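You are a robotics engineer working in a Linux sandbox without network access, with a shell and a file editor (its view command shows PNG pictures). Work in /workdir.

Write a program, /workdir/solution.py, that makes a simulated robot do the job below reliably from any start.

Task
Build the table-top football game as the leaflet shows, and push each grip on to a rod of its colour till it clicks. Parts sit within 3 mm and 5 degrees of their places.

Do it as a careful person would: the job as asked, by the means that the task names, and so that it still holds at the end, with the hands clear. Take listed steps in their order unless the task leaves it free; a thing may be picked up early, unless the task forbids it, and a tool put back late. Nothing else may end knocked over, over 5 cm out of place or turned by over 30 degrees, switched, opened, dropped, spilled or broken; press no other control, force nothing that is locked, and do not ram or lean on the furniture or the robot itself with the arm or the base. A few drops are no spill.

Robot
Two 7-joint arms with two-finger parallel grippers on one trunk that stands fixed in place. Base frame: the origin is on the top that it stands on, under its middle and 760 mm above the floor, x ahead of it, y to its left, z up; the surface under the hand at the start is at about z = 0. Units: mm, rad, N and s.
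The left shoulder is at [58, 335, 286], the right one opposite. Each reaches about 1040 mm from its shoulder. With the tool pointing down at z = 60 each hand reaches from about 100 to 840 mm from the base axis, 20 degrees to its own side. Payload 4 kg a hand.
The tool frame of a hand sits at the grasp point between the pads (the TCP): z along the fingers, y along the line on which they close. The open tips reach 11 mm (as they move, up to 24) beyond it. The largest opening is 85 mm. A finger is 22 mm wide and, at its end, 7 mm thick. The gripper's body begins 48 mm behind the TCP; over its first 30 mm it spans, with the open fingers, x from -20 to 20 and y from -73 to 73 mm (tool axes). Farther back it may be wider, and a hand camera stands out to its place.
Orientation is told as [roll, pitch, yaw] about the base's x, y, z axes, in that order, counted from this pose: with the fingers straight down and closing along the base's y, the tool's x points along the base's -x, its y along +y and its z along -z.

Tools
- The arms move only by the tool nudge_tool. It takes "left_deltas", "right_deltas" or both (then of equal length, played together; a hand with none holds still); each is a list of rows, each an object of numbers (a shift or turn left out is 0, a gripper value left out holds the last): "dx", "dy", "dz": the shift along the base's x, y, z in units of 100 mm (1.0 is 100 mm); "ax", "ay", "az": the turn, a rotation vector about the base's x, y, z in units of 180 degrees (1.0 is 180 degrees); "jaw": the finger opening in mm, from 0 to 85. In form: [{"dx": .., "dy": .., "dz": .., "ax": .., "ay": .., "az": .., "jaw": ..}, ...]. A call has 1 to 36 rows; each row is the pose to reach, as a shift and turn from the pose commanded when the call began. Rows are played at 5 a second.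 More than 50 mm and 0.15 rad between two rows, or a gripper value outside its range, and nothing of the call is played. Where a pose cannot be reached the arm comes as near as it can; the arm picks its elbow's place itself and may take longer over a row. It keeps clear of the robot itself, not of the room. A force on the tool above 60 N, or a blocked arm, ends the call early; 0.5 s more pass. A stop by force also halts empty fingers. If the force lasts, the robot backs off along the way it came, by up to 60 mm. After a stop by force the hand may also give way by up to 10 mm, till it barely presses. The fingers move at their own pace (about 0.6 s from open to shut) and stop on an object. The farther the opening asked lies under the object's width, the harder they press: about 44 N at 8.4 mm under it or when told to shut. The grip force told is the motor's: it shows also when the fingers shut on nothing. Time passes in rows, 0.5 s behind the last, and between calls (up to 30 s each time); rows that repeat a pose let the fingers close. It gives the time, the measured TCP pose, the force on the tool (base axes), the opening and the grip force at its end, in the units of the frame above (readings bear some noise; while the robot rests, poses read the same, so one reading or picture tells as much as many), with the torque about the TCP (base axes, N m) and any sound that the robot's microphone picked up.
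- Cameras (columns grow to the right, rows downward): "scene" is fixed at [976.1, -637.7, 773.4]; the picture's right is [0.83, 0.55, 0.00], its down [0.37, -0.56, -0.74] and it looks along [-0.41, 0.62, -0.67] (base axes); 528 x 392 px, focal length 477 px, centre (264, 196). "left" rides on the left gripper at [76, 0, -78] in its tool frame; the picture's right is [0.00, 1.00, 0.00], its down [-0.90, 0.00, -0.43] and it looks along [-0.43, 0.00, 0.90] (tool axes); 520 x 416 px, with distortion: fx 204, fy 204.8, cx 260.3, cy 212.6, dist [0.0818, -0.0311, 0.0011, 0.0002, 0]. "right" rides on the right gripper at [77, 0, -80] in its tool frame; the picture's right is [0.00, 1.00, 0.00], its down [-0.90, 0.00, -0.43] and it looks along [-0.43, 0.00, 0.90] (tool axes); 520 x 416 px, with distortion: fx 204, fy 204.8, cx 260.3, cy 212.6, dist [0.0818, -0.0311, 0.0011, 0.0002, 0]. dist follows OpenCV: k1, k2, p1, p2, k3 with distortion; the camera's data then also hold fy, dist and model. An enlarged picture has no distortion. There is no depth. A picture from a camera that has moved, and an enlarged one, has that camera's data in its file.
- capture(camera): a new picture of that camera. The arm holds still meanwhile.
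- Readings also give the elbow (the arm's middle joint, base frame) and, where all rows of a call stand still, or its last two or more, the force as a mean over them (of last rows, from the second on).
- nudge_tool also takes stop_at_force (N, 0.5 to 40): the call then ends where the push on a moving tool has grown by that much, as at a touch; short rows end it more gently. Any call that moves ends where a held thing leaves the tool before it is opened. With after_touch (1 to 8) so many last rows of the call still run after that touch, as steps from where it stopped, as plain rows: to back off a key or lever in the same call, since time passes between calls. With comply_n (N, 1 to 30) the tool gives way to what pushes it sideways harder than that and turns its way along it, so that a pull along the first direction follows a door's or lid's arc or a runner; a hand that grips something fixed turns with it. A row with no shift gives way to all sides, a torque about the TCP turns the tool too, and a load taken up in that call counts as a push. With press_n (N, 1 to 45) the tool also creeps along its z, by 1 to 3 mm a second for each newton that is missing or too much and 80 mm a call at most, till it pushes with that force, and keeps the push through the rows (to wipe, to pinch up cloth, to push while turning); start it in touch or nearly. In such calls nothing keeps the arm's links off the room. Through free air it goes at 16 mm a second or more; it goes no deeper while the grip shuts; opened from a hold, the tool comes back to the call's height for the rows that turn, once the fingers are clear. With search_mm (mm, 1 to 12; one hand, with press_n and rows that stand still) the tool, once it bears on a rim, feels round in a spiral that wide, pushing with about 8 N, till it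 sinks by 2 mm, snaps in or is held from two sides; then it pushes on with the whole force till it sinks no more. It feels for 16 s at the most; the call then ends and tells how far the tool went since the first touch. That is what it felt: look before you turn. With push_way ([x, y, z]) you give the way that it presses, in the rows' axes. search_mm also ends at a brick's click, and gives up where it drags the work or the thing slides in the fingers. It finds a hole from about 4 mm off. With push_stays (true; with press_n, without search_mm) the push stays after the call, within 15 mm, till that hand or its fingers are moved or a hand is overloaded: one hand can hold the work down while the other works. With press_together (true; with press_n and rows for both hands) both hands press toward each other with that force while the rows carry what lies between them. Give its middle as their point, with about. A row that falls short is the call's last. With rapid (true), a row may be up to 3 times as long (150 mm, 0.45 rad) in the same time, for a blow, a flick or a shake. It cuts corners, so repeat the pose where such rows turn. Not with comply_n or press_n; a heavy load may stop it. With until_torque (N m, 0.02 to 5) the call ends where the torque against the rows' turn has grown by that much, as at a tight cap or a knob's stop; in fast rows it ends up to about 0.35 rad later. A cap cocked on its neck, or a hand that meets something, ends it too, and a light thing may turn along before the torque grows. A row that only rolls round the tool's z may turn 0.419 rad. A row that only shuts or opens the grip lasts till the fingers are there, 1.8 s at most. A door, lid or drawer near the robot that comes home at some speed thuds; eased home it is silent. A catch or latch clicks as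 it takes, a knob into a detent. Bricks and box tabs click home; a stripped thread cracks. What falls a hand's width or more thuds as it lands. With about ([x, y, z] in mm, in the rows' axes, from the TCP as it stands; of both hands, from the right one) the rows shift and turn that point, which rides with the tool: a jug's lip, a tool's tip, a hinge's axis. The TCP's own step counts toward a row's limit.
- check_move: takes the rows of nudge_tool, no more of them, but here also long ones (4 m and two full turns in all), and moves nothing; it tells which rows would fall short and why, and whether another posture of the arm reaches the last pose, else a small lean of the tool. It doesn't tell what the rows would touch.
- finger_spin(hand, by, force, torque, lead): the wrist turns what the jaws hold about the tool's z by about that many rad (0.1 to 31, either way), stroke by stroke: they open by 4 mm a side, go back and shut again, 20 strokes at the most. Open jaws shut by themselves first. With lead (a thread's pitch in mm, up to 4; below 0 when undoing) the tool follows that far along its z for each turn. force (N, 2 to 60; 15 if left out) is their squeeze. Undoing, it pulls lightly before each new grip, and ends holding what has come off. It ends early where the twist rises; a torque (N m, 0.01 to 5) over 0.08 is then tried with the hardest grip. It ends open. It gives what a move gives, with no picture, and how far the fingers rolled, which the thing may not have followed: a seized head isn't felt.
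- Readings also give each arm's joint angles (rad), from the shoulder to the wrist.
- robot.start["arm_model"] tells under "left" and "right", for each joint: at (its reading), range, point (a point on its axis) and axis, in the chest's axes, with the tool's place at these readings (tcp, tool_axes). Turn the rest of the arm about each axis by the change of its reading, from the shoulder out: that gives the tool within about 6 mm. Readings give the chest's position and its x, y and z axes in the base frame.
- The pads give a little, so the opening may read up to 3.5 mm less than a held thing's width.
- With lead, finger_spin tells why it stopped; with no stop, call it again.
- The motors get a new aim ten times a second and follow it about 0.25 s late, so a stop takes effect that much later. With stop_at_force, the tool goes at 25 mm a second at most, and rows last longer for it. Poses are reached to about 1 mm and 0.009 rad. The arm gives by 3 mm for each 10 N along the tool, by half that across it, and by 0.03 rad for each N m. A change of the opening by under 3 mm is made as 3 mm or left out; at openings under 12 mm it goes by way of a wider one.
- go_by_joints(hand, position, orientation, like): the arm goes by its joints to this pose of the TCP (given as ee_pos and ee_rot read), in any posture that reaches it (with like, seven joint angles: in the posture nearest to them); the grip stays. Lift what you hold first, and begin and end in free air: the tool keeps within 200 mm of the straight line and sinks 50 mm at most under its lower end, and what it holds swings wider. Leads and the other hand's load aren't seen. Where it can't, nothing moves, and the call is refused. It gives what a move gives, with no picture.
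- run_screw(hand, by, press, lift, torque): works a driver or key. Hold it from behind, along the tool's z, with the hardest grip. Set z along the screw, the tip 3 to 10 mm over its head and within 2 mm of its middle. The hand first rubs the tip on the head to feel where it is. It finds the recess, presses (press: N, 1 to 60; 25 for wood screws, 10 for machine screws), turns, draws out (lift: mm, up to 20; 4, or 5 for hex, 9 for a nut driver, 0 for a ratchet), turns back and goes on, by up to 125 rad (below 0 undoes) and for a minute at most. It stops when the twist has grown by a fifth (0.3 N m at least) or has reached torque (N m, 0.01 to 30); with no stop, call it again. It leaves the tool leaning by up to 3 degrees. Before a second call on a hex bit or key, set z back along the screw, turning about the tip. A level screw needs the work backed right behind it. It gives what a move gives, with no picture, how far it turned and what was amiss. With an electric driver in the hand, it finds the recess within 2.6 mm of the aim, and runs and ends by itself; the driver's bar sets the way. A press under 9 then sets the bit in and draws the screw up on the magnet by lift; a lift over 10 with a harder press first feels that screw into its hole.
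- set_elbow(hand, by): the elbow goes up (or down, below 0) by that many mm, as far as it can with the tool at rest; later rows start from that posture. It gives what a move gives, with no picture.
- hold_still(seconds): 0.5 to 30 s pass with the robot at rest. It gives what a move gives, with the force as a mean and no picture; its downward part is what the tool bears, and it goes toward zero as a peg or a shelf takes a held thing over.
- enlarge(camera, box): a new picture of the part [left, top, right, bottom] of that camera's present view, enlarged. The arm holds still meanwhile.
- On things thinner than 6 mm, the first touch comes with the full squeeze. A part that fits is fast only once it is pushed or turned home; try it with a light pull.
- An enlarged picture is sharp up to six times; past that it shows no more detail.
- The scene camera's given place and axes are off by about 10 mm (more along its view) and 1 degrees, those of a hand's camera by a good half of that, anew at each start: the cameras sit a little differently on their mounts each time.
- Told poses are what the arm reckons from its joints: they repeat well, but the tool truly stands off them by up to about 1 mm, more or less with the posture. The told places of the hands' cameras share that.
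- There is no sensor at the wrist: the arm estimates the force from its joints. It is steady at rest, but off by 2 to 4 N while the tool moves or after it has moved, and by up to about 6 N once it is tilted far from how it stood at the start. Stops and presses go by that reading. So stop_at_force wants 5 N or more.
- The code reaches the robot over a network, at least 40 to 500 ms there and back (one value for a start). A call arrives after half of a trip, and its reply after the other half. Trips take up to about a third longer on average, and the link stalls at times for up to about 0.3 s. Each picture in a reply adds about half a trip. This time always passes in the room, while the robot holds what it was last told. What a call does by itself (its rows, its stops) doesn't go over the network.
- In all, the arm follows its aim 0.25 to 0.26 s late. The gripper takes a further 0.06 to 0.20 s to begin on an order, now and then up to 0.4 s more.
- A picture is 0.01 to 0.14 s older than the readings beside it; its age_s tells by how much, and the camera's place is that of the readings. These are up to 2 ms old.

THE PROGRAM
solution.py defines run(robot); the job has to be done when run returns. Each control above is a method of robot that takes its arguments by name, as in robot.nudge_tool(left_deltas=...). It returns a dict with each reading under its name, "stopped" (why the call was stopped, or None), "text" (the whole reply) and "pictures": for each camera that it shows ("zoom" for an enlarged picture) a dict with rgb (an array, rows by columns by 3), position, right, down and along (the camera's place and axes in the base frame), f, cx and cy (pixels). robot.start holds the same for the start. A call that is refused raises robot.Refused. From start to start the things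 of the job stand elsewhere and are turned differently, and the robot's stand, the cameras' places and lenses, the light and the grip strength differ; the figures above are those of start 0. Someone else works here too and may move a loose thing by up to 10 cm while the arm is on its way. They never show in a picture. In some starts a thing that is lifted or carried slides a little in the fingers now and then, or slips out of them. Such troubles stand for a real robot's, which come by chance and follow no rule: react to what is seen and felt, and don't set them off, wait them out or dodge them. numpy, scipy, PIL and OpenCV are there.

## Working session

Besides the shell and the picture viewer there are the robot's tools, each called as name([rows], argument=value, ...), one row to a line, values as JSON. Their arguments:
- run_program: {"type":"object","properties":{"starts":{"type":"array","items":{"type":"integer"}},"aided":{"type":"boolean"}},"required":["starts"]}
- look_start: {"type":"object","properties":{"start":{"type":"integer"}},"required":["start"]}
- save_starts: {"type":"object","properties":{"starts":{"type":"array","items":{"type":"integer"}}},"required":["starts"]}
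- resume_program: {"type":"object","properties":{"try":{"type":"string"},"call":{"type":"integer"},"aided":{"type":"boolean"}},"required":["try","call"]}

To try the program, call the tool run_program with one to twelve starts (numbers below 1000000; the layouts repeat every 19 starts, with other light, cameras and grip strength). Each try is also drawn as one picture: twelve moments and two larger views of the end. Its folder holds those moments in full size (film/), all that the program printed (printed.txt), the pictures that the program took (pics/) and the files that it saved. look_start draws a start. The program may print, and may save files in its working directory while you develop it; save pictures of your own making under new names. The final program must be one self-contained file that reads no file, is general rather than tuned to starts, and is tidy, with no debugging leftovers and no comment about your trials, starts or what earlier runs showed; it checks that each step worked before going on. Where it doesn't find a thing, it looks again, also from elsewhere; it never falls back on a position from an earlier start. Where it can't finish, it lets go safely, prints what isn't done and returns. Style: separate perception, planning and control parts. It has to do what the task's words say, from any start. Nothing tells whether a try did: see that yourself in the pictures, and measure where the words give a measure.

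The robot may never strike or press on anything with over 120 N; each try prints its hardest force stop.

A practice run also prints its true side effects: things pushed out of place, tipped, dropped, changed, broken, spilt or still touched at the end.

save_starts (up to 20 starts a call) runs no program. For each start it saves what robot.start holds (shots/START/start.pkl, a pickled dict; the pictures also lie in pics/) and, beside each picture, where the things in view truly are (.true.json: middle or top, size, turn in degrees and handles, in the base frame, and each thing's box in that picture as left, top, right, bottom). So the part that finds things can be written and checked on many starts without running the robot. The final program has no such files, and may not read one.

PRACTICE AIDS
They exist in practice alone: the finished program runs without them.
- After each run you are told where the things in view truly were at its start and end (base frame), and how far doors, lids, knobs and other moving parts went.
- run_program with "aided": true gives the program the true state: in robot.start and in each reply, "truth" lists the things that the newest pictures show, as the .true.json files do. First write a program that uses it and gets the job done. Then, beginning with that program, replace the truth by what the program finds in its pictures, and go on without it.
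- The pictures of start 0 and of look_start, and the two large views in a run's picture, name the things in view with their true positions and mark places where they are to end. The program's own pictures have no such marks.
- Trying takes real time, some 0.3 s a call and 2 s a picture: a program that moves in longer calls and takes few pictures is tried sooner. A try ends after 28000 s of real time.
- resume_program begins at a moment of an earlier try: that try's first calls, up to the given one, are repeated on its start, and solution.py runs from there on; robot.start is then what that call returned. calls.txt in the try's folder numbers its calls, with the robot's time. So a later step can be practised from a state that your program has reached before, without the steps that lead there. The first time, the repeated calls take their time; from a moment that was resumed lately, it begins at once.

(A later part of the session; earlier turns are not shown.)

```bash
cd /workdir; cat src/e_gfind.py src/f_*.py src/g_*.py
```

```text
# ---- Finding things --------------------------------------------------------------------

def level_grid(xs, ys, z, cell):
    """Points of a level rectangle, as the pixels of a map."""
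    x, y = np.meshgrid(np.arange(xs[0], xs[1] + 0.1, cell), np.arange(ys[0], ys[1] + 0.1, cell))
    return np.dstack([x, y, np.full(x.shape, float(z))])


def spot_case(view):
    """Roughly where the case is, from its pitch's colours and lines; None if it is not in view."""
    table, green = level_grid(*WORKSPACE, FLOOR_Z, 6.0), view.mask("green")
    density = cv2.GaussianBlur(view.read(green, view.project(table)[0]), (0, 0), 10)
    middle = table[np.unravel_index(density.argmax(), density.shape)]
    span = 2 * int(5 * view.project(middle)[1]) + 5
    light = view.image.min(2)
    ridges = (light > 1.15 * cv2.blur(light, (span, span))) & (cv2.blur(green.astype(np.float32), (span, span)) > 0.35)
    layers = np.dstack([green, view.mask("red"), view.mask("blue"), ridges]).astype(np.float32)
    x, y, _ = level_grid((-140, 140), (-74, 74), 0, 2.0).transpose(2, 0, 1)
    area = (np.abs(x) > 107) & (np.abs(y) < 34)
    lines = (np.abs(x) < 2.5) | (np.abs(np.hypot(x, y) - 23.3) < 2.5)
    pattern = np.dstack([1.0 - 2 * area, 3 * area * (x < 0), 3 * area * (x > 0), 12 * (lines - lines.mean())]).astype(np.float32)
    window = level_grid((-240, 240), (-134, 134), FLOOR_Z, 2.0)

    def match(angle):
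        frame = shift(*middle[:2]) @ turn(Z, angle)
        ground = view.read(layers, view.project(apply(frame, window))[0])
        _, score, _, (column, row) = cv2.minMaxLoc(cv2.matchTemplate(ground, pattern, cv2.TM_CCORR))
        return score / area.size, angle, frame @ shift(2 * column - 100, 2 * row - 60)

    rough = max(map(match, np.arange(0, 360, 6.0)))[1]
    score, _, where = max(map(match, rough + np.arange(-4, 4.1, 1.0)))
    return where if score > 0.3 else None


class Plan:
    """Views laid flat, as maps of the table at any height."""

    CELL = 2.0

    def __init__(self, views, known=()):
        self.views, self.origin = views, np.array(WORKSPACE)[:, 0]
        self.size = tuple(int(span / self.CELL) for span in np.ptp(WORKSPACE, axis=1))
        self.cover = boxes_of(known)
        solids = [solid for thing in known for solid in outer_solids(thing)]
        self.shown = [~(view.hidden | view.cover(solids, 2)) for view in views]

    def map(self, colour, levels, unseen=0.0):
        """How surely an upright body that spans the levels has that colour, for each cell."""
        total, weight = np.float32(1e-3 * unseen), np.float32(1e-3)
        for view, shown in zip(self.views, self.shown):
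            layers = np.dstack([view.mask(colour) & shown, shown]).astype(np.float32)
            flat = np.min([self._flatten(view, layers, z) for z in levels], 0)
            total, weight = total + flat[..., 0], weight + flat[..., 1]
        return total / weight

    def _flatten(self, view, layers, z):
        cells = np.float32([(0, 0), (50, 0), (0, 50), (50, 50)]) + np.float32((view.on_level(view.centre, z)[0, :2] - self.origin) / self.CELL)
        pixels = view.project(np.c_[cells * self.CELL + self.origin, np.full(4, z)])[0]
        return cv2.warpPerspective(layers, cv2.getPerspectiveTransform(np.float32(pixels), cells), self.size)

    def at(self, ground, points):
        """The values of a map at points."""
        cells = np.clip(((points[..., :2] - self.origin) / self.CELL).round().astype(int), 0, np.array(self.size) - 1)
        return ground[cells[..., 1], cells[..., 0]]

    def blobs(self, ground):
        """The middle, the extent and the area of each patch of a map."""
        _, _, stats, middles = cv2.connectedComponentsWithStats((ground > 0.5).astype(np.uint8))
        return [(middle, box[:4], box[4] * self.CELL ** 2) for middle, box in zip(middles[1:] * self.CELL + self.origin, stats[1:])]

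    def footprints(self, ground, length, width, least=0.45):
        """The poses on the table of rectangles of that size that stand out in a map, best first."""
        inner = [int(side / self.CELL / 2 - 0.4) * 2 + 1 for side in (length, width)]
        outer = [inner[0] + 12, inner[1] + 8]
        share, found = np.prod(inner) / np.prod(outer), []
        solid = cv2.morphologyEx(ground, cv2.MORPH_OPEN, np.ones((inner[1] // 2 + 1,) * 2, np.uint8))
        for _, (left, top, wide, high), area in self.blobs(solid):
            if area < 0.3 * length * width or np.hypot(wide, high) < 0.45 * inner[0]:
                continue
            middle, span = (float(left + wide / 2), float(top + high / 2)), int(np.hypot(wide, high) + outer[0] / 2)
            for angle in np.arange(0, 180, np.clip(300 / length, 1.5, 6)):
                warp = cv2.getRotationMatrix2D(middle, angle, 1.0) + [[0, 0, span / 2 - middle[0]], [0, 0, span / 2 - middle[1]]]
                turned = cv2.warpAffine(ground, warp, (span, span))
                inside, both = (cv2.blur(turned, tuple(size), borderType=cv2.BORDER_CONSTANT) for size in (inner, outer))
                score = inside - (both - share * inside) / (1 - share)
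                if score.max() > least:
                    peaks = (score > least) & (score == cv2.dilate(score, np.ones(inner[::-1], np.uint8)))
                    for row, column in np.argwhere(peaks)[:12]:
                        spot = (cv2.invertAffineTransform(warp) @ [column, row, 1]) * self.CELL + self.origin
                        found.append((score[row, column], shift(*spot) @ turn(Z, angle)))
        best = []
        for _, where in sorted(found, key=lambda entry: -entry[0]):
            if all(np.any(np.abs(apply(inverse(other), where[:3, 3])[:2]) > (0.8 * length, 0.9 * width)) for other in best):
                best.append(where)
        return best

    def best_fit(self, kind, guesses, reaches=(6, 3, 1.5, 0.8)):
        """The best fit from some guesses of one thing's pose, in the view that shows it best."""
        def merit(pair):
            view, shown = pair
            points = kind.hull.placed(guesses[0]).edge_points(10)
            pixels, scale = view.project(points)
            steepness = unit(view.camera[:3, 3] - guesses[0][:3, 3])[2]
            return view.read(shown, pixels).mean() ** 3 * np.sqrt(scale.min()) * steepness ** 2

        view = max(zip(self.views, self.shown), key=merit)[0]
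        return max((fit(view, kind, guess, on_table(guess), self.cover, reaches) for guess in guesses), key=lambda found: found.support)


def outer_solids(thing):
    """Convex solids that take in a thing and all that it hides."""
    if thing.kind is CASE:
        return [Box.spanning((-x, x), (-y, y), (0, z)).placed(thing.pose).corners() for x, y, z in ((150, 85, WALL_Z), (176, 36, FLOOR_Z))]
    return [box.corners() for box in thing.boxes()]


def find_leaflet(views, case):
    """The pose of the leaflet, from its bright sheet; None if it is not seen."""
    plan, lean = Plan(views, [case]), LEAFLET.boxes[0].frame[:3, :3]
    rows = [(height, np.linspace(-195, 195, 9), 1.0) for height in (15, 100, 200, 280)]
    rows += [(height, np.array([-228, 228]), -0.5) for height in (15, 100, 200, 280)]
    rows += [(height, np.linspace(-195, 195, 9), -1.0) for height in (-18, 315)]
    maps = {height: cv2.blur(plan.map("paper", [height * lean[2, 2]], unseen=0.4), (7, 7)) for height, _, _ in rows}

    def best(spots, angles):
        found = []
        for angle in angles:
            frame = turn(Z, angle)[:3, :3] @ lean
            scores = sum(weight * plan.at(maps[height], spots[:, None] + corners([0], ys, [height]) @ frame.T).mean(1) for height, ys, weight in rows)
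            found.append((scores.max(), angle, spots[scores.argmax()]))
        return max(found, key=lambda entry: entry[0])

    _, angle, spot = best(level_grid(*WORKSPACE, 0, 20.0).reshape(-1, 3), range(0, 360, 6))
    score, angle, spot = best(spot + level_grid((-30, 30), (-30, 30), 0, 3.0).reshape(-1, 3), angle + np.arange(-6, 7))
    if score < 2.0:
        return None
    rough = shift(*spot) @ turn(Z, angle)
    found = plan.best_fit(LEAFLET, [rough], (14, 7, 3, 2))
    return found.pose if found.support > 0.5 and apart(found.pose, rough)[0] < 25 else rough


def rod_guesses(plan, kind):
    """Poses of upright rods, from rows of men on a steel shaft."""
    men = [middle for middle, _, area in plan.blobs(plan.map(kind.colour, (kind.rest - 4, kind.rest + 13))) if 30 < area < 330]
    steel, guesses = plan.map("steel", [kind.rest], unseen=0.5), []
    for first, last in itertools.combinations(men, 2):
        middle = (first + last) / 2
        has_third = any(np.linalg.norm(man - middle) < 6 for man in men)
        if abs(np.linalg.norm(last - first) - np.ptp(kind.men)) < 6 and has_third == (len(kind.men) == 3):
            ways = [shift(*middle, kind.rest) @ turn(Z, heading(way)) for way in (last - first, first - last)]
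            shaft = corners(np.r_[-100:-68:4, 70:102:4], (-2, 0, 2), [0])
            if plan.at(steel, apply(ways[0], shaft)).reshape(-1, 3).max(1).mean() > 0.45:
                guesses.append(ways[:1])
    return guesses


def long_end(plan, where):
    """How surely the end of a rod's shaft that the pose takes for the long one is so: from -1 to 1."""
    steel = plan.map("steel", [where[2, 3]], unseen=0.5)
    tip = corners(np.arange(111, 121.0), (-2, 0, 2), [0])
    shares = [plan.at(steel, apply(where, tip * way)).reshape(-1, 3).max(1).mean() for way in (1, -1)]
    return shares[0] - shares[1]


def find(plan, kind):
    """Fits of all loose things of a kind that the plan's views show, best first."""
    if kind in RODS:
        guesses = rod_guesses(plan, kind)
    elif kind is GOAL:
        spots = plan.footprints(plan.map("paper", [2 * kind.rest]), 55, 34)
        guesses = [[spot @ shift(z=kind.rest) @ turn(Z, way) for way in (90, -90)] for spot in spots]
    else:
        spots = plan.footprints(plan.map(kind.colour, [kind.rest, 12]), *kind.size[:2], least=0.35 if kind in STRIPS else 0.5)
        guesses = [[spot @ shift(z=kind.rest) @ turn(Z, way) for way in ((0,) if kind in STRIPS else (0, 180))] for spot in spots]
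    fits = [plan.best_fit(kind, ways) for ways in guesses]
    if kind in RODS:
        fits = [found if long_end(plan, found.pose) > 0 else found._replace(pose=found.pose @ turn(Z, 180)) for found in fits]
    return sorted((found for found in fits if found.support > 0.5 and found.seen > 0.4), key=lambda found: -found.support)


# ======================================================================================
# Planning
# ======================================================================================

class Arm:
    """The kinematics of one arm. All methods take many postures or poses at once."""

    MARGINS = np.array([0.2, 0.2, 0.2, 0.1, 0.25, 0.12, 0.2])  # kept to the joints' ends
    LEAST_BEND = {3: 0.45, 5: 0.25}  # elbow and wrist are not stretched further than this
    LENGTH = 790.0  # from the shoulder to the wrist, at the most
    SWIVELS = (-0.3, 0.3, -0.9, 0.9)  # readings of the third joint, the best first

    def __init__(self, model, start):
        chest = pose(np.array(start["chest axes"]).T, start["chest position"])
        self.known = np.array(model["at"])
        self.low, self.high = np.array(model["range"]).T + [self.MARGINS, -self.MARGINS]
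        for joint, bend in self.LEAST_BEND.items():
            self.low[joint] = bend
        self.points = apply(chest, model["point"])
        self.axes = unit(np.array(model["axis"]) @ chest[:3, :3].T)
        self.tool = chest @ pose(np.array(model["tool_axes"]).T, model["tcp"])
        self.wrist = apply(inverse(self.tool), self.points[5])
        self.shoulder = self.points[1]

    def forward(self, postures):
        """The joints' points and axes, and the tool's pose."""
        rotation, offset = np.tile(np.eye(3), (len(postures), 1, 1)), 0.0
        points, axes = [], []
        for point, axis, angles in zip(self.points, self.axes, (postures - self.known).T):
            points.append(rotation @ point + offset)
            axes.append(rotation @ axis)
            rotation = rotation @ Rotation.from_rotvec(np.outer(angles, axis)).as_matrix()
            offset = points[-1] - rotation @ point
        frames = np.tile(np.eye(4), (len(postures), 1, 1))
        frames[:, :3, :3], frames[:, :3, 3] = rotation, offset
        return np.stack(points, 1), np.stack(axes, 1), frames @ self.tool

    def solve(self, tools, swivels):
        """Postures with the elbow up that reach the poses, and which of them are fit for use."""
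        wrists = tools[:, :3, :3] @ self.wrist + tools[:, :3, 3]
        postures = np.tile([0, 0.6, 0, 1.4, 0, 0, 0.0], (len(tools), 1))
        postures[:, 2] = swivels
        points, axes, _ = self.forward(postures)
        postures[:, 0] = self._angle(points[:, 5] - self.shoulder, wrists - self.shoulder, axes[:, 0])
        for _ in range(10):
            points, axes, _ = self.forward(postures)
            miss = wrists - points[:, 5]
            rates = np.cross(axes, points[:, 5:6] - points)[:, [0, 1, 3]]
            normal = rates @ rates.transpose(0, 2, 1) + 50 * np.eye(3)
            step = np.linalg.solve(normal, rates @ miss[..., None])[..., 0]
            postures[:, [0, 1, 3]] += step / np.maximum(1, np.abs(step).max(1, keepdims=True) / 0.5)
        last_axis = tools[:, :3, :3] @ (self.tool[:3, :3].T @ self.axes[6])
        axes = self.forward(postures)[1]
        hinge = unit(np.cross(axes[:, 6], last_axis))
        postures[:, 4] = self._angle(axes[:, 5], hinge, axes[:, 4])
        postures[:, 5] = self._angle(axes[:, 6], last_axis, hinge)
        postures[:, 6] = self._angle(self.forward(postures)[2][:, :3, 0], tools[:, :3, 0], last_axis)
        return postures, (np.linalg.norm(miss, axis=1) < 1) & (self.slack(postures) > 0)

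    def slack(self, postures):
        """How far the nearest joint is from the end of its working range."""
        return np.minimum(postures - self.low, self.high - postures).min(-1)

    def spheres(self, postures):
        """Centres and radii of spheres that cover the links up to the gripper."""
        points = self.forward(postures)[0]
        links = [(1, 3, 9, 50), (3, 5, 8, 44), (5, 6, 5, 40)]
        centres = np.concatenate([np.linspace(points[:, a], points[:, b], count, axis=1) for a, b, count, _ in links], 1)
        return centres, np.concatenate([np.full(count, radius) for _, _, count, radius in links])

    @staticmethod
    def _angle(start, end, axis):
        """The turn about an axis that takes one direction to another."""
        start, end = (v - axis * (v * axis).sum(1, keepdims=True) for v in (start, end))
        return np.arctan2((np.cross(start, end) * axis).sum(1), (start * end).sum(1))


# ---- Grasps and seats ------------------------------------------------------------------

Grasp = namedtuple("Grasp", "tool width opening cost")  # the tool's pose in the thing's axes
LEANS = (0, -12, 12, -24, 24, -35, 35, -45, -55)  # about the fingers' closing line; above 0 lowers the camera
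ROLLS = (0, -12, 12, -24, 24, -36, 36, -48, 48)  # about a rod
SPARES = (14, 9, 6)  # how much wider than a thing the fingers come to it, the safest first


def pinches(spot, facing, lowest, width, cost=0.0, leans=LEANS):
    """Grasps from above about a spot, with the camera facing that way and no fingertip below lowest."""
    grasps = []
    for lean in leans:
        sine, cosine = np.sin(np.radians(lean)), np.cos(np.radians(lean))
        inset = (spot[2] - lowest - FINGER_HALF * abs(sine)) / cosine
        aside = np.sign(lean) * np.clip(6 - inset, 0, 6)  # a shallow hold is at the tip's lower corner
        tool = shift(*spot) @ turn(Z, facing + 180) @ turn(Y, -lean) @ TOOL_DOWN @ shift(-aside, 0, inset - tip_reach(width))
        grasps.append(Grasp(tool, width, width + SPARES[0], cost))
    return grasps


def goal_grasps():
    """By the sides behind the ribs, or else from front to back across the roof."""
    grasps, ribs = [], Box.spanning((-17, 3.5), (-40, 40), (-21, 22))
    for facing in (0, 180):
        for lean in LEANS[:7]:
            sides = (pinches((x, 0, 11), facing, -4, 55, leans=[lean]) for x in np.arange(9, 24.0))
            grasps += next((side for side in sides if ribs.distance(apply(side[0].tool, hand_spheres(57)[0])).min() > 0), [])
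        grasps += pinches((0, 0, 17), facing + 90, 3.5, 33.8, cost=0.8)
    return grasps


def strip_grasps(kind):
    """Across the width, best so near an end that the camera sees its hole."""
    places = ((60, 0), (20, 0.3), (100, 0.5), (-50, 0.8)) if kind is RAIL else ((0, 0), (35, 0.3), (-35, 0.5))
    return [grasp for end, facing in ((1, 0), (-1, 180)) for x, cost in places for grasp in pinches((end * x, 0, 0), facing, -4, 16, cost)]


def rod_grasps(kind):
    """By the chest of a man near the middle."""
    men = [x for x in kind.men if abs(x) < 30]
    return [grasp for x in men for facing in (0, 180) for grasp in pinches((x, 0, 4), facing, -9, 12, abs(x - 5) / 100)]


def grip_grasps():
    """Across the grip, with the camera on the side of its hole."""
    return [grasp for x, cost in ((3, 0), (11, 0.3), (-4, 0.3)) for grasp in pinches((x, 0, 0), 180, -6, 16, cost)]


def shifting_grasps(kind):
    """Grasps that serve to set a thing down elsewhere."""
    if kind not in GRIPS:
        return GRASPS[kind]
    across = [pinches((x, 0, 0), facing, -6, 16, abs(x) / 50) for x in (0, -14, 14) for facing in (0, 180)]
    return sum(across + [pinches((0, 0, 0), facing, -6, 2 * GRIP_HALF, 0.3) for facing in (90, -90)], [])


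def tail_grasps():
    """On the short end of a rod that lies in the case."""
    grasps = [grasp for x, facing in itertools.product((2, -2), (180, 0))
              for grasp in pinches((ROD_TAIL + x, 0, 0), facing, -12, 6, (2 - x) / 10 + 0.1 * (facing == 0))]
    return [grasp._replace(tool=turn(X, roll) @ grasp.tool) for grasp in grasps for roll in ROLLS]


GRASPS = {GOAL: goal_grasps(), **{kind: strip_grasps(kind) for kind in STRIPS},
          **{kind: rod_grasps(kind) for kind in RODS}, **{kind: grip_grasps() for kind in GRIPS}}
TAIL_GRASPS = tail_grasps()

Seat = namedtuple("Seat", "kind pose depth")  # in the case's axes; depth is how far the part goes down into it
SEATS = (
    Seat(GOAL, turn(Z, 180) @ shift(152.95, 0, FLOOR_Z + 20.5), WALL_Z - FLOOR_Z),
    Seat(GOAL, shift(152.95, 0, FLOOR_Z + 20.5), WALL_Z - FLOOR_Z),
    Seat(RED_DEFENCE, shift(-90, 0, ROD_Z) @ turn(Z, -90), 8),
    Seat(RED_ATTACK, shift(30, 0, ROD_Z) @ turn(Z, -90), 8),
    Seat(BLUE_ATTACK, shift(-30, 0, ROD_Z) @ turn(Z, 90), 8),
    Seat(BLUE_DEFENCE, shift(90, 0, ROD_Z) @ turn(Z, 90), 8),
    Seat(RAIL, shift(0, -PIN_Y, WALL_Z + 6), PIN_Z - WALL_Z),
    Seat(RAIL, shift(0, PIN_Y, WALL_Z + 6), PIN_Z - WALL_Z),
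    Seat(BLUE_BAR, shift(PIN_X, 0, WALL_Z + 18) @ turn(Z, 90), PIN_Z - WALL_Z - 12),
    Seat(RED_BAR, shift(-PIN_X, 0, WALL_Z + 18) @ turn(Z, 90), PIN_Z - WALL_Z - 12),
)
GRIP_ON_ROD = shift(ROD_TIP + GRIP_HALF - GRIP_DEPTH)


def equal_poses(kind, where):
    """The poses in which a thing of this kind looks and fits the same."""
    if kind in STRIPS:
        return [where, where @ turn(Z, 180)]
    return [where @ turn(X, roll) for roll in ROLLS] if kind in GRIPS else [where]
```

```bash
cd /workdir; cat src/h_planner.py src/h_tchooser.py
```

```text
# ---- Postures and ways -----------------------------------------------------------------

Station = namedtuple("Station", "tool posture")
Load = namedtuple("Load", "thing held width origin")  # a thing in the fingers: its pose in the tool's axes, and where it lay
STAND_OFF = shift(z=-95)  # from a grasp to the place from which the hand looks at it
RELEASE = 8.0  # how far the fingers open to let a thing go
TIGHT = -1.5  # the room at which the fingers have used up a thing's margin


def hover_height(kind):
    """How far above its seat a part is brought before it is set down."""
    return 60 if kind is GOAL else 70 if kind in RODS else 45


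class Planner:
    """Finds postures, viewpoints and ways that the arms can reach and that touch nothing."""

    def __init__(self, start, table):
        self.arms = {side: Arm(start["arm_model"][side], start) for side in SIDES}
        self.stands = [Thing(STAND, shift(*arm.points[0, :2])) for arm in self.arms.values()]
        self.stands += [Thing(STAND, shift(z=z)) for z in (0, 350, 700)]
        self.table = table
        self.ceiling = 0.0  # while the table is not known, the hands stay above this height

    def reach(self, side, groups):
        """For groups of tool poses: a posture for each pose, and a cost that is infinite out of reach."""
        groups = np.asarray(groups)
        arm, (count, size) = self.arms[side], groups.shape[:2]
        costs, postures = np.full(count, np.inf), np.zeros((count, size, 7))
        wrists = groups[..., :3, :3] @ arm.wrist + groups[..., :3, 3]
        near = (np.linalg.norm(wrists - arm.shoulder, axis=-1) < arm.LENGTH).all(1)
        for rank, swivel in enumerate(arm.SWIVELS if near.any() else ()):
            found, usable = (value.reshape(near.sum(), size, -1) for value in arm.solve(groups[near].reshape(-1, 4, 4), swivel))
            cost = 0.15 * rank + 3 * np.maximum(0.25 - arm.slack(found).min(1), 0)
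            cost[~usable.all((1, 2)) | (np.ptp(found, axis=1).max(1) > 1.5)] = np.inf
            better = cost < costs[near]
            rows = np.flatnonzero(near)[better]
            costs[rows], postures[rows] = cost[better], found[better]
        lean = np.degrees(np.arccos(np.clip(-groups[:, 0, 2, 2], -1, 1)))
        return postures, costs + lean / 60 + (lean / 35) ** 2

    def station(self, side, tool):
        postures, costs = self.reach(side, [[tool]])
        if not np.isfinite(costs[0]):
            raise Trouble(f"the {side} hand cannot reach {tool[:3, 3].round()}")
        return Station(tool, postures[0, 0])

    def gaps(self, side, tools, postures, opening, ignore=(), load=None, other=None):
        """For each pose, the least room that is left round the arm, the hand and its load."""
        tools, (centres, radii) = np.asarray(tools), hand_spheres(opening)
        things = self.table.besides(*ignore, load and load.thing)
        if load is not None:
            points = apply(load.held, np.vstack([box.edge_points(8) for box in load.thing.kind.boxes]))
            centres, radii = np.vstack([points, centres]), np.r_[np.zeros(len(points)), radii]
        hand, (links, link_radii) = spread(tools, centres), self.arms[side].spheres(postures)
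        room = np.minimum(room_left(hand, radii, things + self.stands), 20 * room_left(links, link_radii + 2, things))
        room = np.minimum(room, (hand[..., 2] - radii).min(1) - self.ceiling - 1.2)
        return room if other is None else np.minimum(room, self.gaps_to_other(side, tools, postures, other))

    def gaps_to_other(self, side, tools, postures, other):
        """For each pose, the room that is left to the other arm at its station."""
        def body(arm, poses, bends):
            bulk, (links, radii) = np.vstack([hand_bulk(FULLY_OPEN), (0, 0, -20, 42)]), arm.spheres(bends)
            return np.concatenate([links, spread(poses, bulk[:, :3])], 1), np.r_[radii, bulk[:, 3]]

        own, radii = body(self.arms[side], tools, postures)
        theirs, _ = body(self.arms[opposite(side)], other.tool[None], other.posture[None])
        return (np.linalg.norm(own[:, :, None] - theirs[0], axis=-1) - radii[:, None] - radii).min((1, 2)) - 8

    def can_swing(self, side, start, goal, other):
        """Whether an empty hand has ample room to go between two stations by its joints."""
        postures = np.linspace(start.posture, goal.posture, 24)
        return self.gaps(side, self.arms[side].forward(postures)[2], postures, FULLY_OPEN, other=other).min() > 40

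    def route(self, side, start, goal, opening, load=None, other=None):
        """Tool poses along a low, clear way between two stations; None if there is none."""
        arm, ends = self.arms[side], np.array([start.tool[:3, 3], goal.tool[:3, 3]])
        first = arm.solve(start.tool[None], start.posture[2])[0][0]
        for height, slant in itertools.product((0, 130, 170, 220, 280, 340, 400, 460), (0.0, 0.3)):
            shares = np.array([0, slant, 1 - slant, 1])
            marks = ends[0] + shares[:, None] * (ends[1] - ends[0])
            marks[1:3, 2] = np.maximum(marks[1:3, 2], height)
            effort = np.maximum(np.linalg.norm(np.diff(marks, axis=0), axis=1) / 14, np.diff(shares) * np.abs(goal.posture - first).max() / 0.06)
            steps = np.concatenate([leg + np.arange(n) / n for leg, n in enumerate(np.ceil(effort).astype(int)) if n] + [[3]])
            blend = first + np.interp(steps, range(4), shares)[:, None] * (goal.posture - first)
            tools = arm.forward(blend)[2]
            tools[:, :3, 3] = np.column_stack([np.interp(steps, range(4), column) for column in marks.T])
            tools[0], tools[-1] = start.tool, goal.tool
            postures = arm.solve(tools, blend[:, 2])[0]
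            misses = np.linalg.norm(arm.forward(postures)[2][:, :3, 3] - tools[:, :3, 3], axis=1)
            slack = arm.slack(postures)
            if misses.max() > 3 or slack.min() < min(slack[0], 0) - 0.08 or np.abs(np.diff(postures, axis=0)).max(initial=0) > 0.4:
                continue
            room = self.gaps(side, tools, postures, opening, load=load, other=other)
            gone = [np.linalg.norm(tools[:, :3, 3] - end, axis=1) for end in ends]
            if np.all(room >= np.minimum(22, np.minimum(room[0] + 0.3 * gone[0], room[-1] + 0.3 * gone[1])) - 3):
                return list(tools)
        return None

    def viewpoint(self, side, target, height, posture, unlike=()):
        """A station from which the hand's camera sees a point from as nearly above as may be.

        With other tool poses in unlike, it is one that sees the point quite otherwise than they do."""
        places = [(0, 0, 0)] + list(itertools.product((0.3, 0.55, 0.8, 1.1), range(0, 360, 45), (0.0, 0.5, 1.0)))
        cameras = np.array([shift(*target) @ turn(Z, way) @ shift(-aside * height, 0, height)
                            @ turn(Y, 180 - facing * np.degrees(np.arctan(aside))) for aside, way, facing in places])
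        tools = (cameras[:, None] @ [turn(Z, spin) @ inverse(CAMERA_MOUNT) for spin in range(0, 360, 30)]).reshape(-1, 4, 4)

        def sights(poses):
            return spread(np.linalg.inv(poses @ CAMERA_MOUNT), np.array([target]))[:, 0]

        across, down = (sights(tools)[:, :2] / sights(tools)[:, 2:]).T
        tools = tools[(np.abs(across) < 0.6) & (down > -0.5) & (down < 0.1)]
        postures, costs = self.reach(side, tools[:, None])
        costs = 0.4 * costs + np.linalg.norm(tools[:, :2, 3] - target[:2], axis=1) / 150 + 0.3 * np.abs(postures[:, 0] - posture).max(1)
        if len(unlike):
            turned = np.linalg.norm(tools[:, None, :3, :3] - np.array(unlike)[:, :3, :3], axis=(2, 3))
            shifted = np.linalg.norm(sights(tools)[:, None] - sights(np.array(unlike)), axis=2)
            costs -= (2 * turned + np.minimum(shifted, 250) / 70).min(1)
        else:
            costs += np.linalg.norm(sights(tools)[:, :2], axis=1) / 150
        for index in cheapest(costs):
            if self.gaps(side, tools[index][None], postures[index], FULLY_OPEN)[0] > 25:
                return Station(tools[index], postures[index, 0])
        raise Trouble(f"the {side} hand has no view of {np.round(target)}")

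    def room_at(self, side, tools, postures, opening, ignore=()):
        """The least room that the hand has on straight ways from the first of the poses to each of the others."""
        room = self.gaps(side, tools[:1], postures[:1], opening, ignore)[0]
        if room < TIGHT:
            return room
        ways = list(itertools.product(range(1, len(tools)), (0.06, 0.15, 0.3, 0.6, 1.0)))
        path = [between(tools[0], tools[end], share) for end, share in ways]
        bends = np.array([postures[0] + (postures[end] - postures[0]) * share for end, share in ways])
        return min(room, self.gaps(side, path, bends, opening, ignore).min())

    def rest(self, side):
        """Where an idle hand waits."""
        way = 70 if side == "left" else -70
        return self.station(side, shift(*self.arms[side].shoulder[:2], 380) @ turn(Z, way) @ shift(460) @ turn(Z, 180 - 1.3 * way) @ TOOL_DOWN)


def opposite(side):
    return SIDES[1 - SIDES.index(side)]


def cheapest(costs):
    return np.argsort(costs)[:np.isfinite(costs).sum()]


def spread(poses, points):
    """The same points in each of many poses."""
    return points @ poses[:, :3, :3].transpose(0, 2, 1) + poses[:, None, :3, 3]


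def room_left(centres, radii, things):
    """For each row of spheres, how far the nearest one stays outside the margins of the things."""
    room, radii = np.full(centres.shape[:2], 60.0), np.broadcast_to(radii, centres.shape[:2])
    for thing in things:
        near = thing.kind.hull.placed(thing.pose).distance(centres) - radii < 40
        for box in thing.boxes() if near.any() else ():
            room[near] = np.minimum(room[near], box.distance(centres[near]) - radii[near] - thing.kind.margin)
    return room.min(1)


# ---- Hands, grasps and places ----------------------------------------------------------

Carry = namedtuple("Carry", "cost side thing grasp goal brace", defaults=[None])  # brace: the other hand's grasp


class Chooser:
    """Chooses which hand takes which thing, how, and where to."""

    def __init__(self, planner):
        self.planner, self.table = planner, planner.table

    def stations_at(self, side, kind, places, grasps):
        """For each place and grasp: the tool in the grasp, backed off and lifted, with the postures and the cost."""
        tools = (np.asarray(places)[:, None] @ [grasp.tool for grasp in grasps]).reshape(-1, 4, 4)
        tools = np.stack([tools, tools @ STAND_OFF, moved(tools, (0, 0, hover_height(kind)))], 1)
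        postures, costs = self.planner.reach(side, tools)
        return [value.reshape(len(places), len(grasps), *value.shape[1:]) for value in (tools, postures, costs)]

    def holds(self, side, thing, grasps):
        """The grasps by which a hand can take a thing where it lies, each with its cost and the arm's posture."""
        (tools,), (postures,), (costs,) = self.stations_at(side, thing.kind, [thing.pose], grasps)
        for index in np.flatnonzero(np.isfinite(costs)):
            grasp, options = grasps[index], []
            for rank, spare in enumerate(SPARES):
                room = self.planner.room_at(side, tools[index], postures[index], round(grasp.width + spare), [thing])
                if room > TIGHT:
                    options.append((0.3 * rank + 0.8 * max(0.5 - room, 0), spare))
                if not TIGHT - 5 < room < 0.5:
                    break
            if options:
                cost, spare = min(options)
                yield grasp._replace(opening=grasp.width + spare, cost=grasp.cost + cost + 0.6 * costs[index]), postures[index, 0]

    def carries(self, things, goals, grasps):
        """Ways to take one of some things and set it into one of some poses, the easiest first."""
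        options = []
        for thing, side in itertools.product(things, SIDES):
            holds = list(self.holds(side, thing, grasps))
            if holds:
                usable, starts = zip(*holds)
                tools, postures, costs = self.stations_at(side, thing.kind, goals, usable)
                costs += [grasp.cost for grasp in usable] + 0.15 * np.abs(postures[:, :, 0] - starts).max(-1)
                options += [(Carry(costs[n, g], side, thing, usable[g], goals[n]), tools[n, g], postures[n, g])
                            for n, g in np.argwhere(np.isfinite(costs))]
        for carry, tools, postures in sorted(options, key=lambda option: option[0].cost):
            if self.planner.room_at(carry.side, tools, postures, round(carry.grasp.width + RELEASE), [carry.thing]) > 0:
                yield carry

    def braced(self, carries, rod):
        """Those carries of a grip during which the other hand can hold the rod's short end."""
        holds = {}
        for carry in itertools.islice(carries, 200):
            side = opposite(carry.side)
            if side not in holds:
                holds[side] = sorted(self.holds(side, rod, TAIL_GRASPS), key=lambda hold: hold[0].cost)
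            if holds[side]:
                grasps, postures = zip(*holds[side])
                pusher = self.planner.station(carry.side, carry.goal @ carry.grasp.tool)
                room = self.planner.gaps_to_other(side, rod.pose @ [grasp.tool for grasp in grasps], np.array(postures), pusher)
                costs = [grasp.cost for grasp in grasps] + np.maximum(30 - room, 0) / 30 + np.where(room > 5, 0, np.inf)
                if np.isfinite(costs.min()):
                    yield carry._replace(cost=carry.cost + costs.min(), brace=grasps[costs.argmin()])

    def with_route(self, carries):
        """The first of some carries for which there is a clear way; None if there is none."""
        for carry in itertools.islice(carries, 8):
            side, thing, grasp = carry[1:4]
            ends = [self.planner.station(side, moved(where @ grasp.tool, (0, 0, hover_height(thing.kind)))) for where in (thing.pose, carry.goal)]
            load = Load(thing, inverse(grasp.tool), grasp.width, thing.pose)
            if self.planner.route(side, *ends, round(grasp.width), load, self.planner.rest(opposite(side))):
                return carry
        return None

    def fitting(self, things, goal, rod=None):
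        """The best carry that fits one of some things; a grip goes on to a rod. None if there is none."""
        kind = things[0].kind
        carries = self.carries(things, equal_poses(kind, goal), GRASPS[kind])
        if rod is not None:
            carries = sorted(itertools.islice(self.braced(carries, rod), 30), key=lambda carry: carry.cost)
        return self.with_route(carries)

    def relay(self, things, is_good):
        """A carry that sets one of some things down at a free place that a test finds good; None if there is none."""
        for thing in things:
            for spot in itertools.islice(self.free_places(thing), 24):
                carry = self.with_route(self.carries([thing], [spot], shifting_grasps(thing.kind)))
                stand_in = Thing(thing.kind, spot)
                with self.table.supposing(self.table.besides(thing) + [stand_in]):
                    if carry and is_good(stand_in):
                        return carry
        return None

    def stays_in_reach(self, thing):
        """Whether a hand will get at a thing when its turn has come."""
        fixtures = [other for other in self.table.things if other.kind in (CASE, LEAFLET, HOLDER)]
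        with self.table.supposing(fixtures + self.fitted_before(thing.kind)):
            holds = itertools.chain(*(self.holds(side, thing, shifting_grasps(thing.kind)) for side in SIDES))
            return any(grasp.cost < 2.5 for grasp, _ in holds)

    def fitted_before(self, kind):
        """The parts that may be in the case by the time that one of this kind is due."""
        seats = itertools.takewhile(lambda seat: seat.kind is not kind, SEATS)
        parts = [Thing(seat.kind, self.table.case.pose @ seat.pose) for seat in seats]
        return parts + [Thing(kind, part.pose @ GRIP_ON_ROD) for part in parts if kind in GRIPS and part.kind in RODS]

    def free_places(self, thing):
        """Poses on the table, with room round them, in which a thing can be set down; the handiest first."""
        kind, case = thing.kind, self.table.case
        spots = np.array([spot for spot in level_grid(*WORKSPACE, kind.rest, 25.0).reshape(-1, 3)
                          if cv2.pointPolygonTest(self.table.outline, spot[:2], True) > 0])
        tools = np.array([[shift(*spot[:2], 20) @ turn(Z, 180) @ TOOL_DOWN] for spot in spots])
        effort = sum(np.minimum(self.planner.reach(side, tools)[1], 1.5) for side in SIDES)
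        effort += np.linalg.norm(spots - thing.pose[:3, 3], axis=1) / 600
        places = np.array([shift(*spot) @ turn(Z, heading(case.pose[:3, 0]) + angle) for spot in spots for angle in range(0, 360, 90)])
        rims = spread(places, kind.hull.edge_points(25))
        others = self.table.besides(thing) + self.fitted_before(RED_GRIP) + self.planner.stands
        room = np.min([other.kind.hull.placed(other.pose).distance(rims).min(1) for other in others], 0)
        on_top = [all(cv2.pointPolygonTest(self.table.outline, corner[:2], True) > -15 for corner in apply(place, kind.hull.corners()[::2])) for place in places]
        tried = []
        for index in cheapest(effort.repeat(4) - np.minimum(room, 70) / 50 + np.where((room > 25) & on_top, 0, np.inf)):
            if all(max(apart(places[index], other)) > 60 for other in tried):
                tried.append(places[index])
                yield places[index]
```

```bash
cd /workdir; cat src/i_control.py dev_rec.py devtruth.py devlib.py mkstate.py
```

```text
# ======================================================================================
# Control
# ======================================================================================

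class Link:
    """The line to the robot, with its latest readings."""

    def __init__(self, robot):
        self.robot, self.readings = robot, robot.start

    def call(self, name, **arguments):
        try:
            reply = getattr(self.robot, name)(**arguments)
        except self.robot.Refused as refusal:
            raise Trouble(f"the robot refused {name}: {refusal}") from refusal
        self.readings = {**self.readings, **reply}
        return reply


class Hand:
    """One arm with its fingers and its camera."""

    FAST, SLOW = (42.0, 7.0), (12.0, 3.0)  # mm and degrees for each row

    def __init__(self, link, side):
        self.link, self.side = link, side
        self.lens = {key: link.readings["pictures"][side][key] for key in ("f", "cx", "cy")}
        self.frame = np.array(link.readings["pictures"][side]["rgb"].shape[1::-1])
        self.tool = self.sensed()  # the best knowledge of the tool's pose
        self.correction = None  # from the camera's told pose to its true one, once that is measured
        self.load = None

    def read(self, name):
        return np.array(self.link.readings[f"{self.side}_{name}"], float)

    def sensed(self):
        return pose(Rotation.from_euler("xyz", self.read("ee_rot")).as_matrix(), self.read("ee_pos")) @ TOOL_DOWN

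    def station(self):
        return Station(self.tool, self.read("joint angles"))

    def opening(self):
        return int(np.clip(self.read("width").round(), 0, FULLY_OPEN))

    def row(self, where):
        """The row of a move that takes the tool to a pose."""
        spin = Rotation.from_matrix(where[:3, :3] @ self.tool[:3, :3].T).as_rotvec() / np.pi
        return dict(zip(("dx", "dy", "dz", "ax", "ay", "az"), map(float, np.r_[(where - self.tool)[:3, 3] / 100, spin])))

    def play(self, poses, jaw=None, **options):
        """Plays poses as rows, and gives the last reply."""
        for first in range(0, len(poses), 24):
            rows = [self.row(where) | ({} if jaw is None else {"jaw": float(jaw)}) for where in poses[first:first + 24]]
            where = poses[first:first + 24][-1]
            reply = self.link.call("nudge_tool", **{self.side + "_deltas": rows}, **options)
            distance, angle = apart(self.sensed(), where)
            arrived = not reply["stopped"] and distance < 3 and angle < 1.2
            self.tool = where if arrived else self.sensed()
            if reply["stopped"] or distance > 25:
                break
        return reply

    def follow(self, path, pace=FAST, jaw=None):
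        """Goes along a path, starting and ending gently."""
        path = [self.tool] + list(path)
        marks = np.r_[0, np.cumsum([max(np.divide(apart(a, b), pace)) + 1e-6 for a, b in zip(path, path[1:])])]
        count = int(marks[-1]) + 3
        steps = np.minimum(np.minimum(np.arange(1, count + 1), np.arange(count, 0, -1)) * 0.35, 1)
        shares = np.interp(np.cumsum(steps) / steps.sum() * marks[-1], marks, range(len(path)))
        legs = np.minimum(shares.astype(int), len(path) - 2)
        reply = self.play([between(path[leg], path[leg + 1], share - leg) for leg, share in zip(legs, shares)], jaw)
        distance, angle = apart(self.tool, path[-1])
        if reply["stopped"] or distance > 6 or angle > 3:
            raise Trouble(f"the {self.side} hand did not get to {path[-1][:3, 3].round()}: {reply['stopped'] or 'out of reach'}")

    def feel_to(self, goal, force=9.0, step=5.0, **options):
        """Goes straight to a pose, but stops at a touch; tells whether it got there."""
        count = int(max(np.divide(apart(self.tool, goal), (step, 2.0)))) + 1
        reply = self.play([between(self.tool, goal, (row + 1) / count) for row in range(count)], stop_at_force=force, **options)
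        return not reply["stopped"] and apart(self.tool, goal)[0] < 3

    def set_fingers(self, opening):
        self.play([self.tool], jaw=np.clip(opening, 0, FULLY_OPEN))

    def go_by_joints(self, station):
        angles = Rotation.from_matrix((station.tool @ TOOL_DOWN)[:3, :3]).as_euler("xyz")
        self.link.call("go_by_joints", hand=self.side, position=station.tool[:3, 3].tolist(),
                       orientation=angles.tolist(), like=station.posture.tolist())
        self.tool = self.sensed()

    def raise_elbow(self):
        self.link.call("set_elbow", hand=self.side, by=300)

    def look(self, points=None, margin=12.0):
        """A view that is enlarged just so far that it holds the points; without points, the widest view."""
        correction = np.eye(4) if self.correction is None else self.correction
        low, high = np.zeros(2), self.frame
        if points is not None:
            local = apply(inverse(self.tool @ CAMERA_MOUNT @ correction), points)
            scale = self.lens["f"] / np.maximum(local[:, 2:], 20)
            pixels = local[:, :2] * scale + (self.lens["cx"], self.lens["cy"])
            low, high = np.clip([(pixels - margin * scale).min(0), (pixels + margin * scale).max(0)], 0, self.frame)
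        half = self.frame * np.clip(((high - low) / self.frame).max(), 1 / 6, 1) / 2
        middle = np.clip((low + high) / 2, half, self.frame - half)
        reply = self.link.call("enlarge", camera=self.side, box=[int(round(edge)) for edge in np.r_[middle - half, middle + half]])
        view = View(reply["pictures"]["zoom"], correction)
        self.tool = view.told @ inverse(CAMERA_MOUNT)
        view.hidden = view.cover([apply(self.tool, solid) for solid in hand_solids(self.opening())], 4 if self.correction is None else 0.5)
        return view




class Crew:
    """Both hands, moved along ways that the planner finds clear."""

    def __init__(self, link, planner):
        self.link, self.planner = link, planner
        self.hands = {side: Hand(link, side) for side in SIDES}

    def alone(self, side):
        """One hand, with the other out of its way."""
        self.park(self.hands[opposite(side)])
        return self.hands[side]

    def park(self, hand):
        self.travel(hand, self.planner.rest(hand.side))

    def travel(self, hand, goal):
        start, other = hand.station(), self.hands[opposite(hand.side)].station()
        if max(apart(start.tool, goal.tool)) < 2:
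            return
        if hand.load is None and self.planner.can_swing(hand.side, start, goal, other):
            with contextlib.suppress(Trouble):
                return hand.go_by_joints(goal)
        path = self.planner.route(hand.side, hand.station(), goal, hand.opening(), hand.load, other)
        if path is None:
            raise Trouble(f"the {hand.side} hand has no clear way to {goal.tool[:3, 3].round()}")
        hand.follow(path)
        if abs(hand.station().posture[2] - goal.posture[2]) > 0.6:
            hand.raise_elbow()

    def move_both(self, aims, rows=1):
        """Takes both hands to poses nearby at once."""
        deltas = {hand.side + "_deltas": [hand.row(between(hand.tool, aim, (row + 1) / rows)) for row in range(rows)] for hand, aim in aims.items()}
        reply = self.link.call("nudge_tool", **deltas)
        for hand, aim in aims.items():
            hand.tool = hand.sensed() if reply["stopped"] else aim
        return reply

    def press_home(self, pusher, holder, way, limit):
        """One hand pushes along a way and the other holds against it, till it clicks; tells whether it did.

        The arms bend under the load, so each step aims further by as much as the hands have given way."""
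        wanted = {hand: hand.sensed() for hand in (pusher, holder)}
        unloaded, clicked = pusher.read("ft_force"), False
        for _ in range(40):
            aims = {}
            for hand, where in wanted.items():
                offset = (where - hand.sensed())[:3, 3]
                if hand is pusher:
                    offset += way * (3 - offset @ way)
                aims[hand] = pose(where[:3, :3] @ hand.sensed()[:3, :3].T @ hand.tool[:3, :3], hand.tool[:3, 3] + offset)
            reply = self.move_both(aims)
            clicked = "click" in reply["text"]
            print('  push', *[v for h in wanted for v in ((h.sensed() - wanted[h])[:3, 3], h.read("ft_force"))], '%.2f' % apart(pusher.sensed(), wanted[pusher])[1])  # DEV
            if clicked or reply["stopped"] or (unloaded - pusher.read("ft_force")) @ way > limit:
                break
        self.move_both({hand: hand.sensed() for hand in wanted}, rows=4)
        return clicked




# ---- development only: recording ----
import pickle as _pickle, traceback as _tb
np.set_printoptions(precision=2, suppress=True, linewidth=220)
class Recorder:
    def __init__(s, robot):
        s._r = robot; s.start = {**robot.start, **globals().get("STATE", {}).get("start", {})}; s.Refused = robot.Refused; s.log = []; s.meta = {}; s.truth = {}; s.note(robot.start)
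    def note(s, reply):
        s.newest = reply.get('truth') or getattr(s, 'newest', [])
    def __getattr__(s, name):
        def call(**kw):
            try: reply = getattr(s._r, name)(**kw)
            except s.Refused as e:
                s.log.append((name, kw, str(e))); print('   REFUSED', name, e); raise
            slim = dict(reply)
            if slim.get('pictures'):
                slim['pictures'] = {k: {**p, 'rgb': cv2.imencode('.png', np.ascontiguousarray(p['rgb']))[1].tobytes()} for k, p in slim['pictures'].items()}
            s.log.append((name, kw, slim)); s.note(reply)
            extra = [l for l in reply['text'].split('\n') if l.strip() and not l.startswith(('time', 'left_', 'right_', 'chest', 'truth', 'Pic', 'pic', 'left joints allow', 'right joints allow'))]
            if reply['stopped'] or (extra and name not in ('enlarge', 'capture')): print('   [%d %s]' % (len(s.log), name), reply['stopped'], '|', ' / '.join(extra)[:300])
            return reply
        return call
    def save(s):
        if getattr(s._r, 'replay', False) is not True: _pickle.dump(dict(start=s.start, log=s.log, meta=s.meta), open('rec.pkl', 'wb'))
def run(robot):
    R = Recorder(robot)
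    try: explore(R)
    except Exception: print(_tb.format_exc()[-900:])
    R.save()
def truth_pose(t):
    """(kind, pose) in my frames from a truth entry (upright things only)"""
    n=t['name']; c=np.array(t['centre'],float); yaw=t['yaw']
    if 'case' in n: return CASE,shift(c[0],c[1],0)@turn(Z,yaw)
    if 'leaflet' in n: return LEAFLET,shift(c[0],c[1],0)@turn(Z,yaw-90)@shift(96.5)
    if 'holder' in n: return HOLDER,shift(c[0],c[1],0)@turn(Z,yaw-90)
    for k in RODS:
        if k.name==n: return k,shift(*c)@turn(Z,yaw-90)@shift(-10,0,9)
    for k in GRIPS:
        if k.name==n: return k,shift(*c)@turn(Z,yaw-90)
    for k in STRIPS+(GOAL,):
        if k.name==n: return k,shift(*c)@turn(Z,yaw)
    return None,None
import glob,pickle,time,json,sys
for f in sorted(glob.glob('/workdir/src/[a-z]_*.py')): exec(compile(open(f).read(),f,'exec'))
exec(open('/workdir/devtruth.py').read())
np.set_printoptions(precision=2,suppress=True,linewidth=220)
def rec(n,s='*'): return pickle.load(open(glob.glob(f'/workdir/runs/{int(n):03d}_start{s}/rec.pkl')[0],'rb'))
def unpack(p): return {**p,'rgb':cv2.imdecode(np.frombuffer(p['rgb'],np.uint8),1)}
def pic(R,k): return unpack(next(iter(R['log'][k-1][2]['pictures'].values())))
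def view_of(R,k,corr=None):
    m=R['meta'].get(k,{}); c=corr if corr is not None else m.get('correction'); v=View(pic(R,k),np.eye(4) if c is None else c)
    if 'side' in m: v.tool=v.told@inverse(CAMERA_MOUNT); v.hidden=v.cover([apply(v.tool,s) for s in hand_solids(m['opening'])],0.5)
    return v
def canvas(R,k,s=1): return cv2.resize(pic(R,k)['rgb'][:,:,::-1],None,fx=s,fy=s,interpolation=cv2.INTER_CUBIC)
def dots(im,v,pts,col,s=1,r=0):
    for p in v.project(pts)[0]:
        if np.abs(p).max()<5000: cv2.circle(im,tuple(int(round(x)) for x in (p+0.5)*s-0.5),r,col,-1)
def sheet(ims,cols,name='a'):
    h=max(i.shape[0] for i in ims); w=max(i.shape[1] for i in ims)
    ims=[cv2.copyMakeBorder(i,0,h-i.shape[0],0,w-i.shape[1],0) for i in ims]
    while len(ims)%cols: ims.append(np.zeros_like(ims[0]))
    cv2.imwrite(f'/workdir/v/{name}.png',np.vstack([np.hstack(ims[i:i+cols]) for i in range(0,len(ims),cols)]))
exec(open('devlib.py').read())
R=rec(sys.argv[1]); s=R['meta']['state']
st={k:v for k,v in R['start'].items() if k in('arm_model','chest axes','chest position')}
st['pictures']={k:{**{a:p[a] for a in('f','cx','cy')},'rgb':np.zeros((*p['rgb'].shape[:2],0))} for k,p in R['start']['pictures'].items()}
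s['start']=st
open('dev_state.py','w').write('\nimport pickle as _p\nSTATE=_p.loads(%r)\n'%pickle.dumps(s))
```

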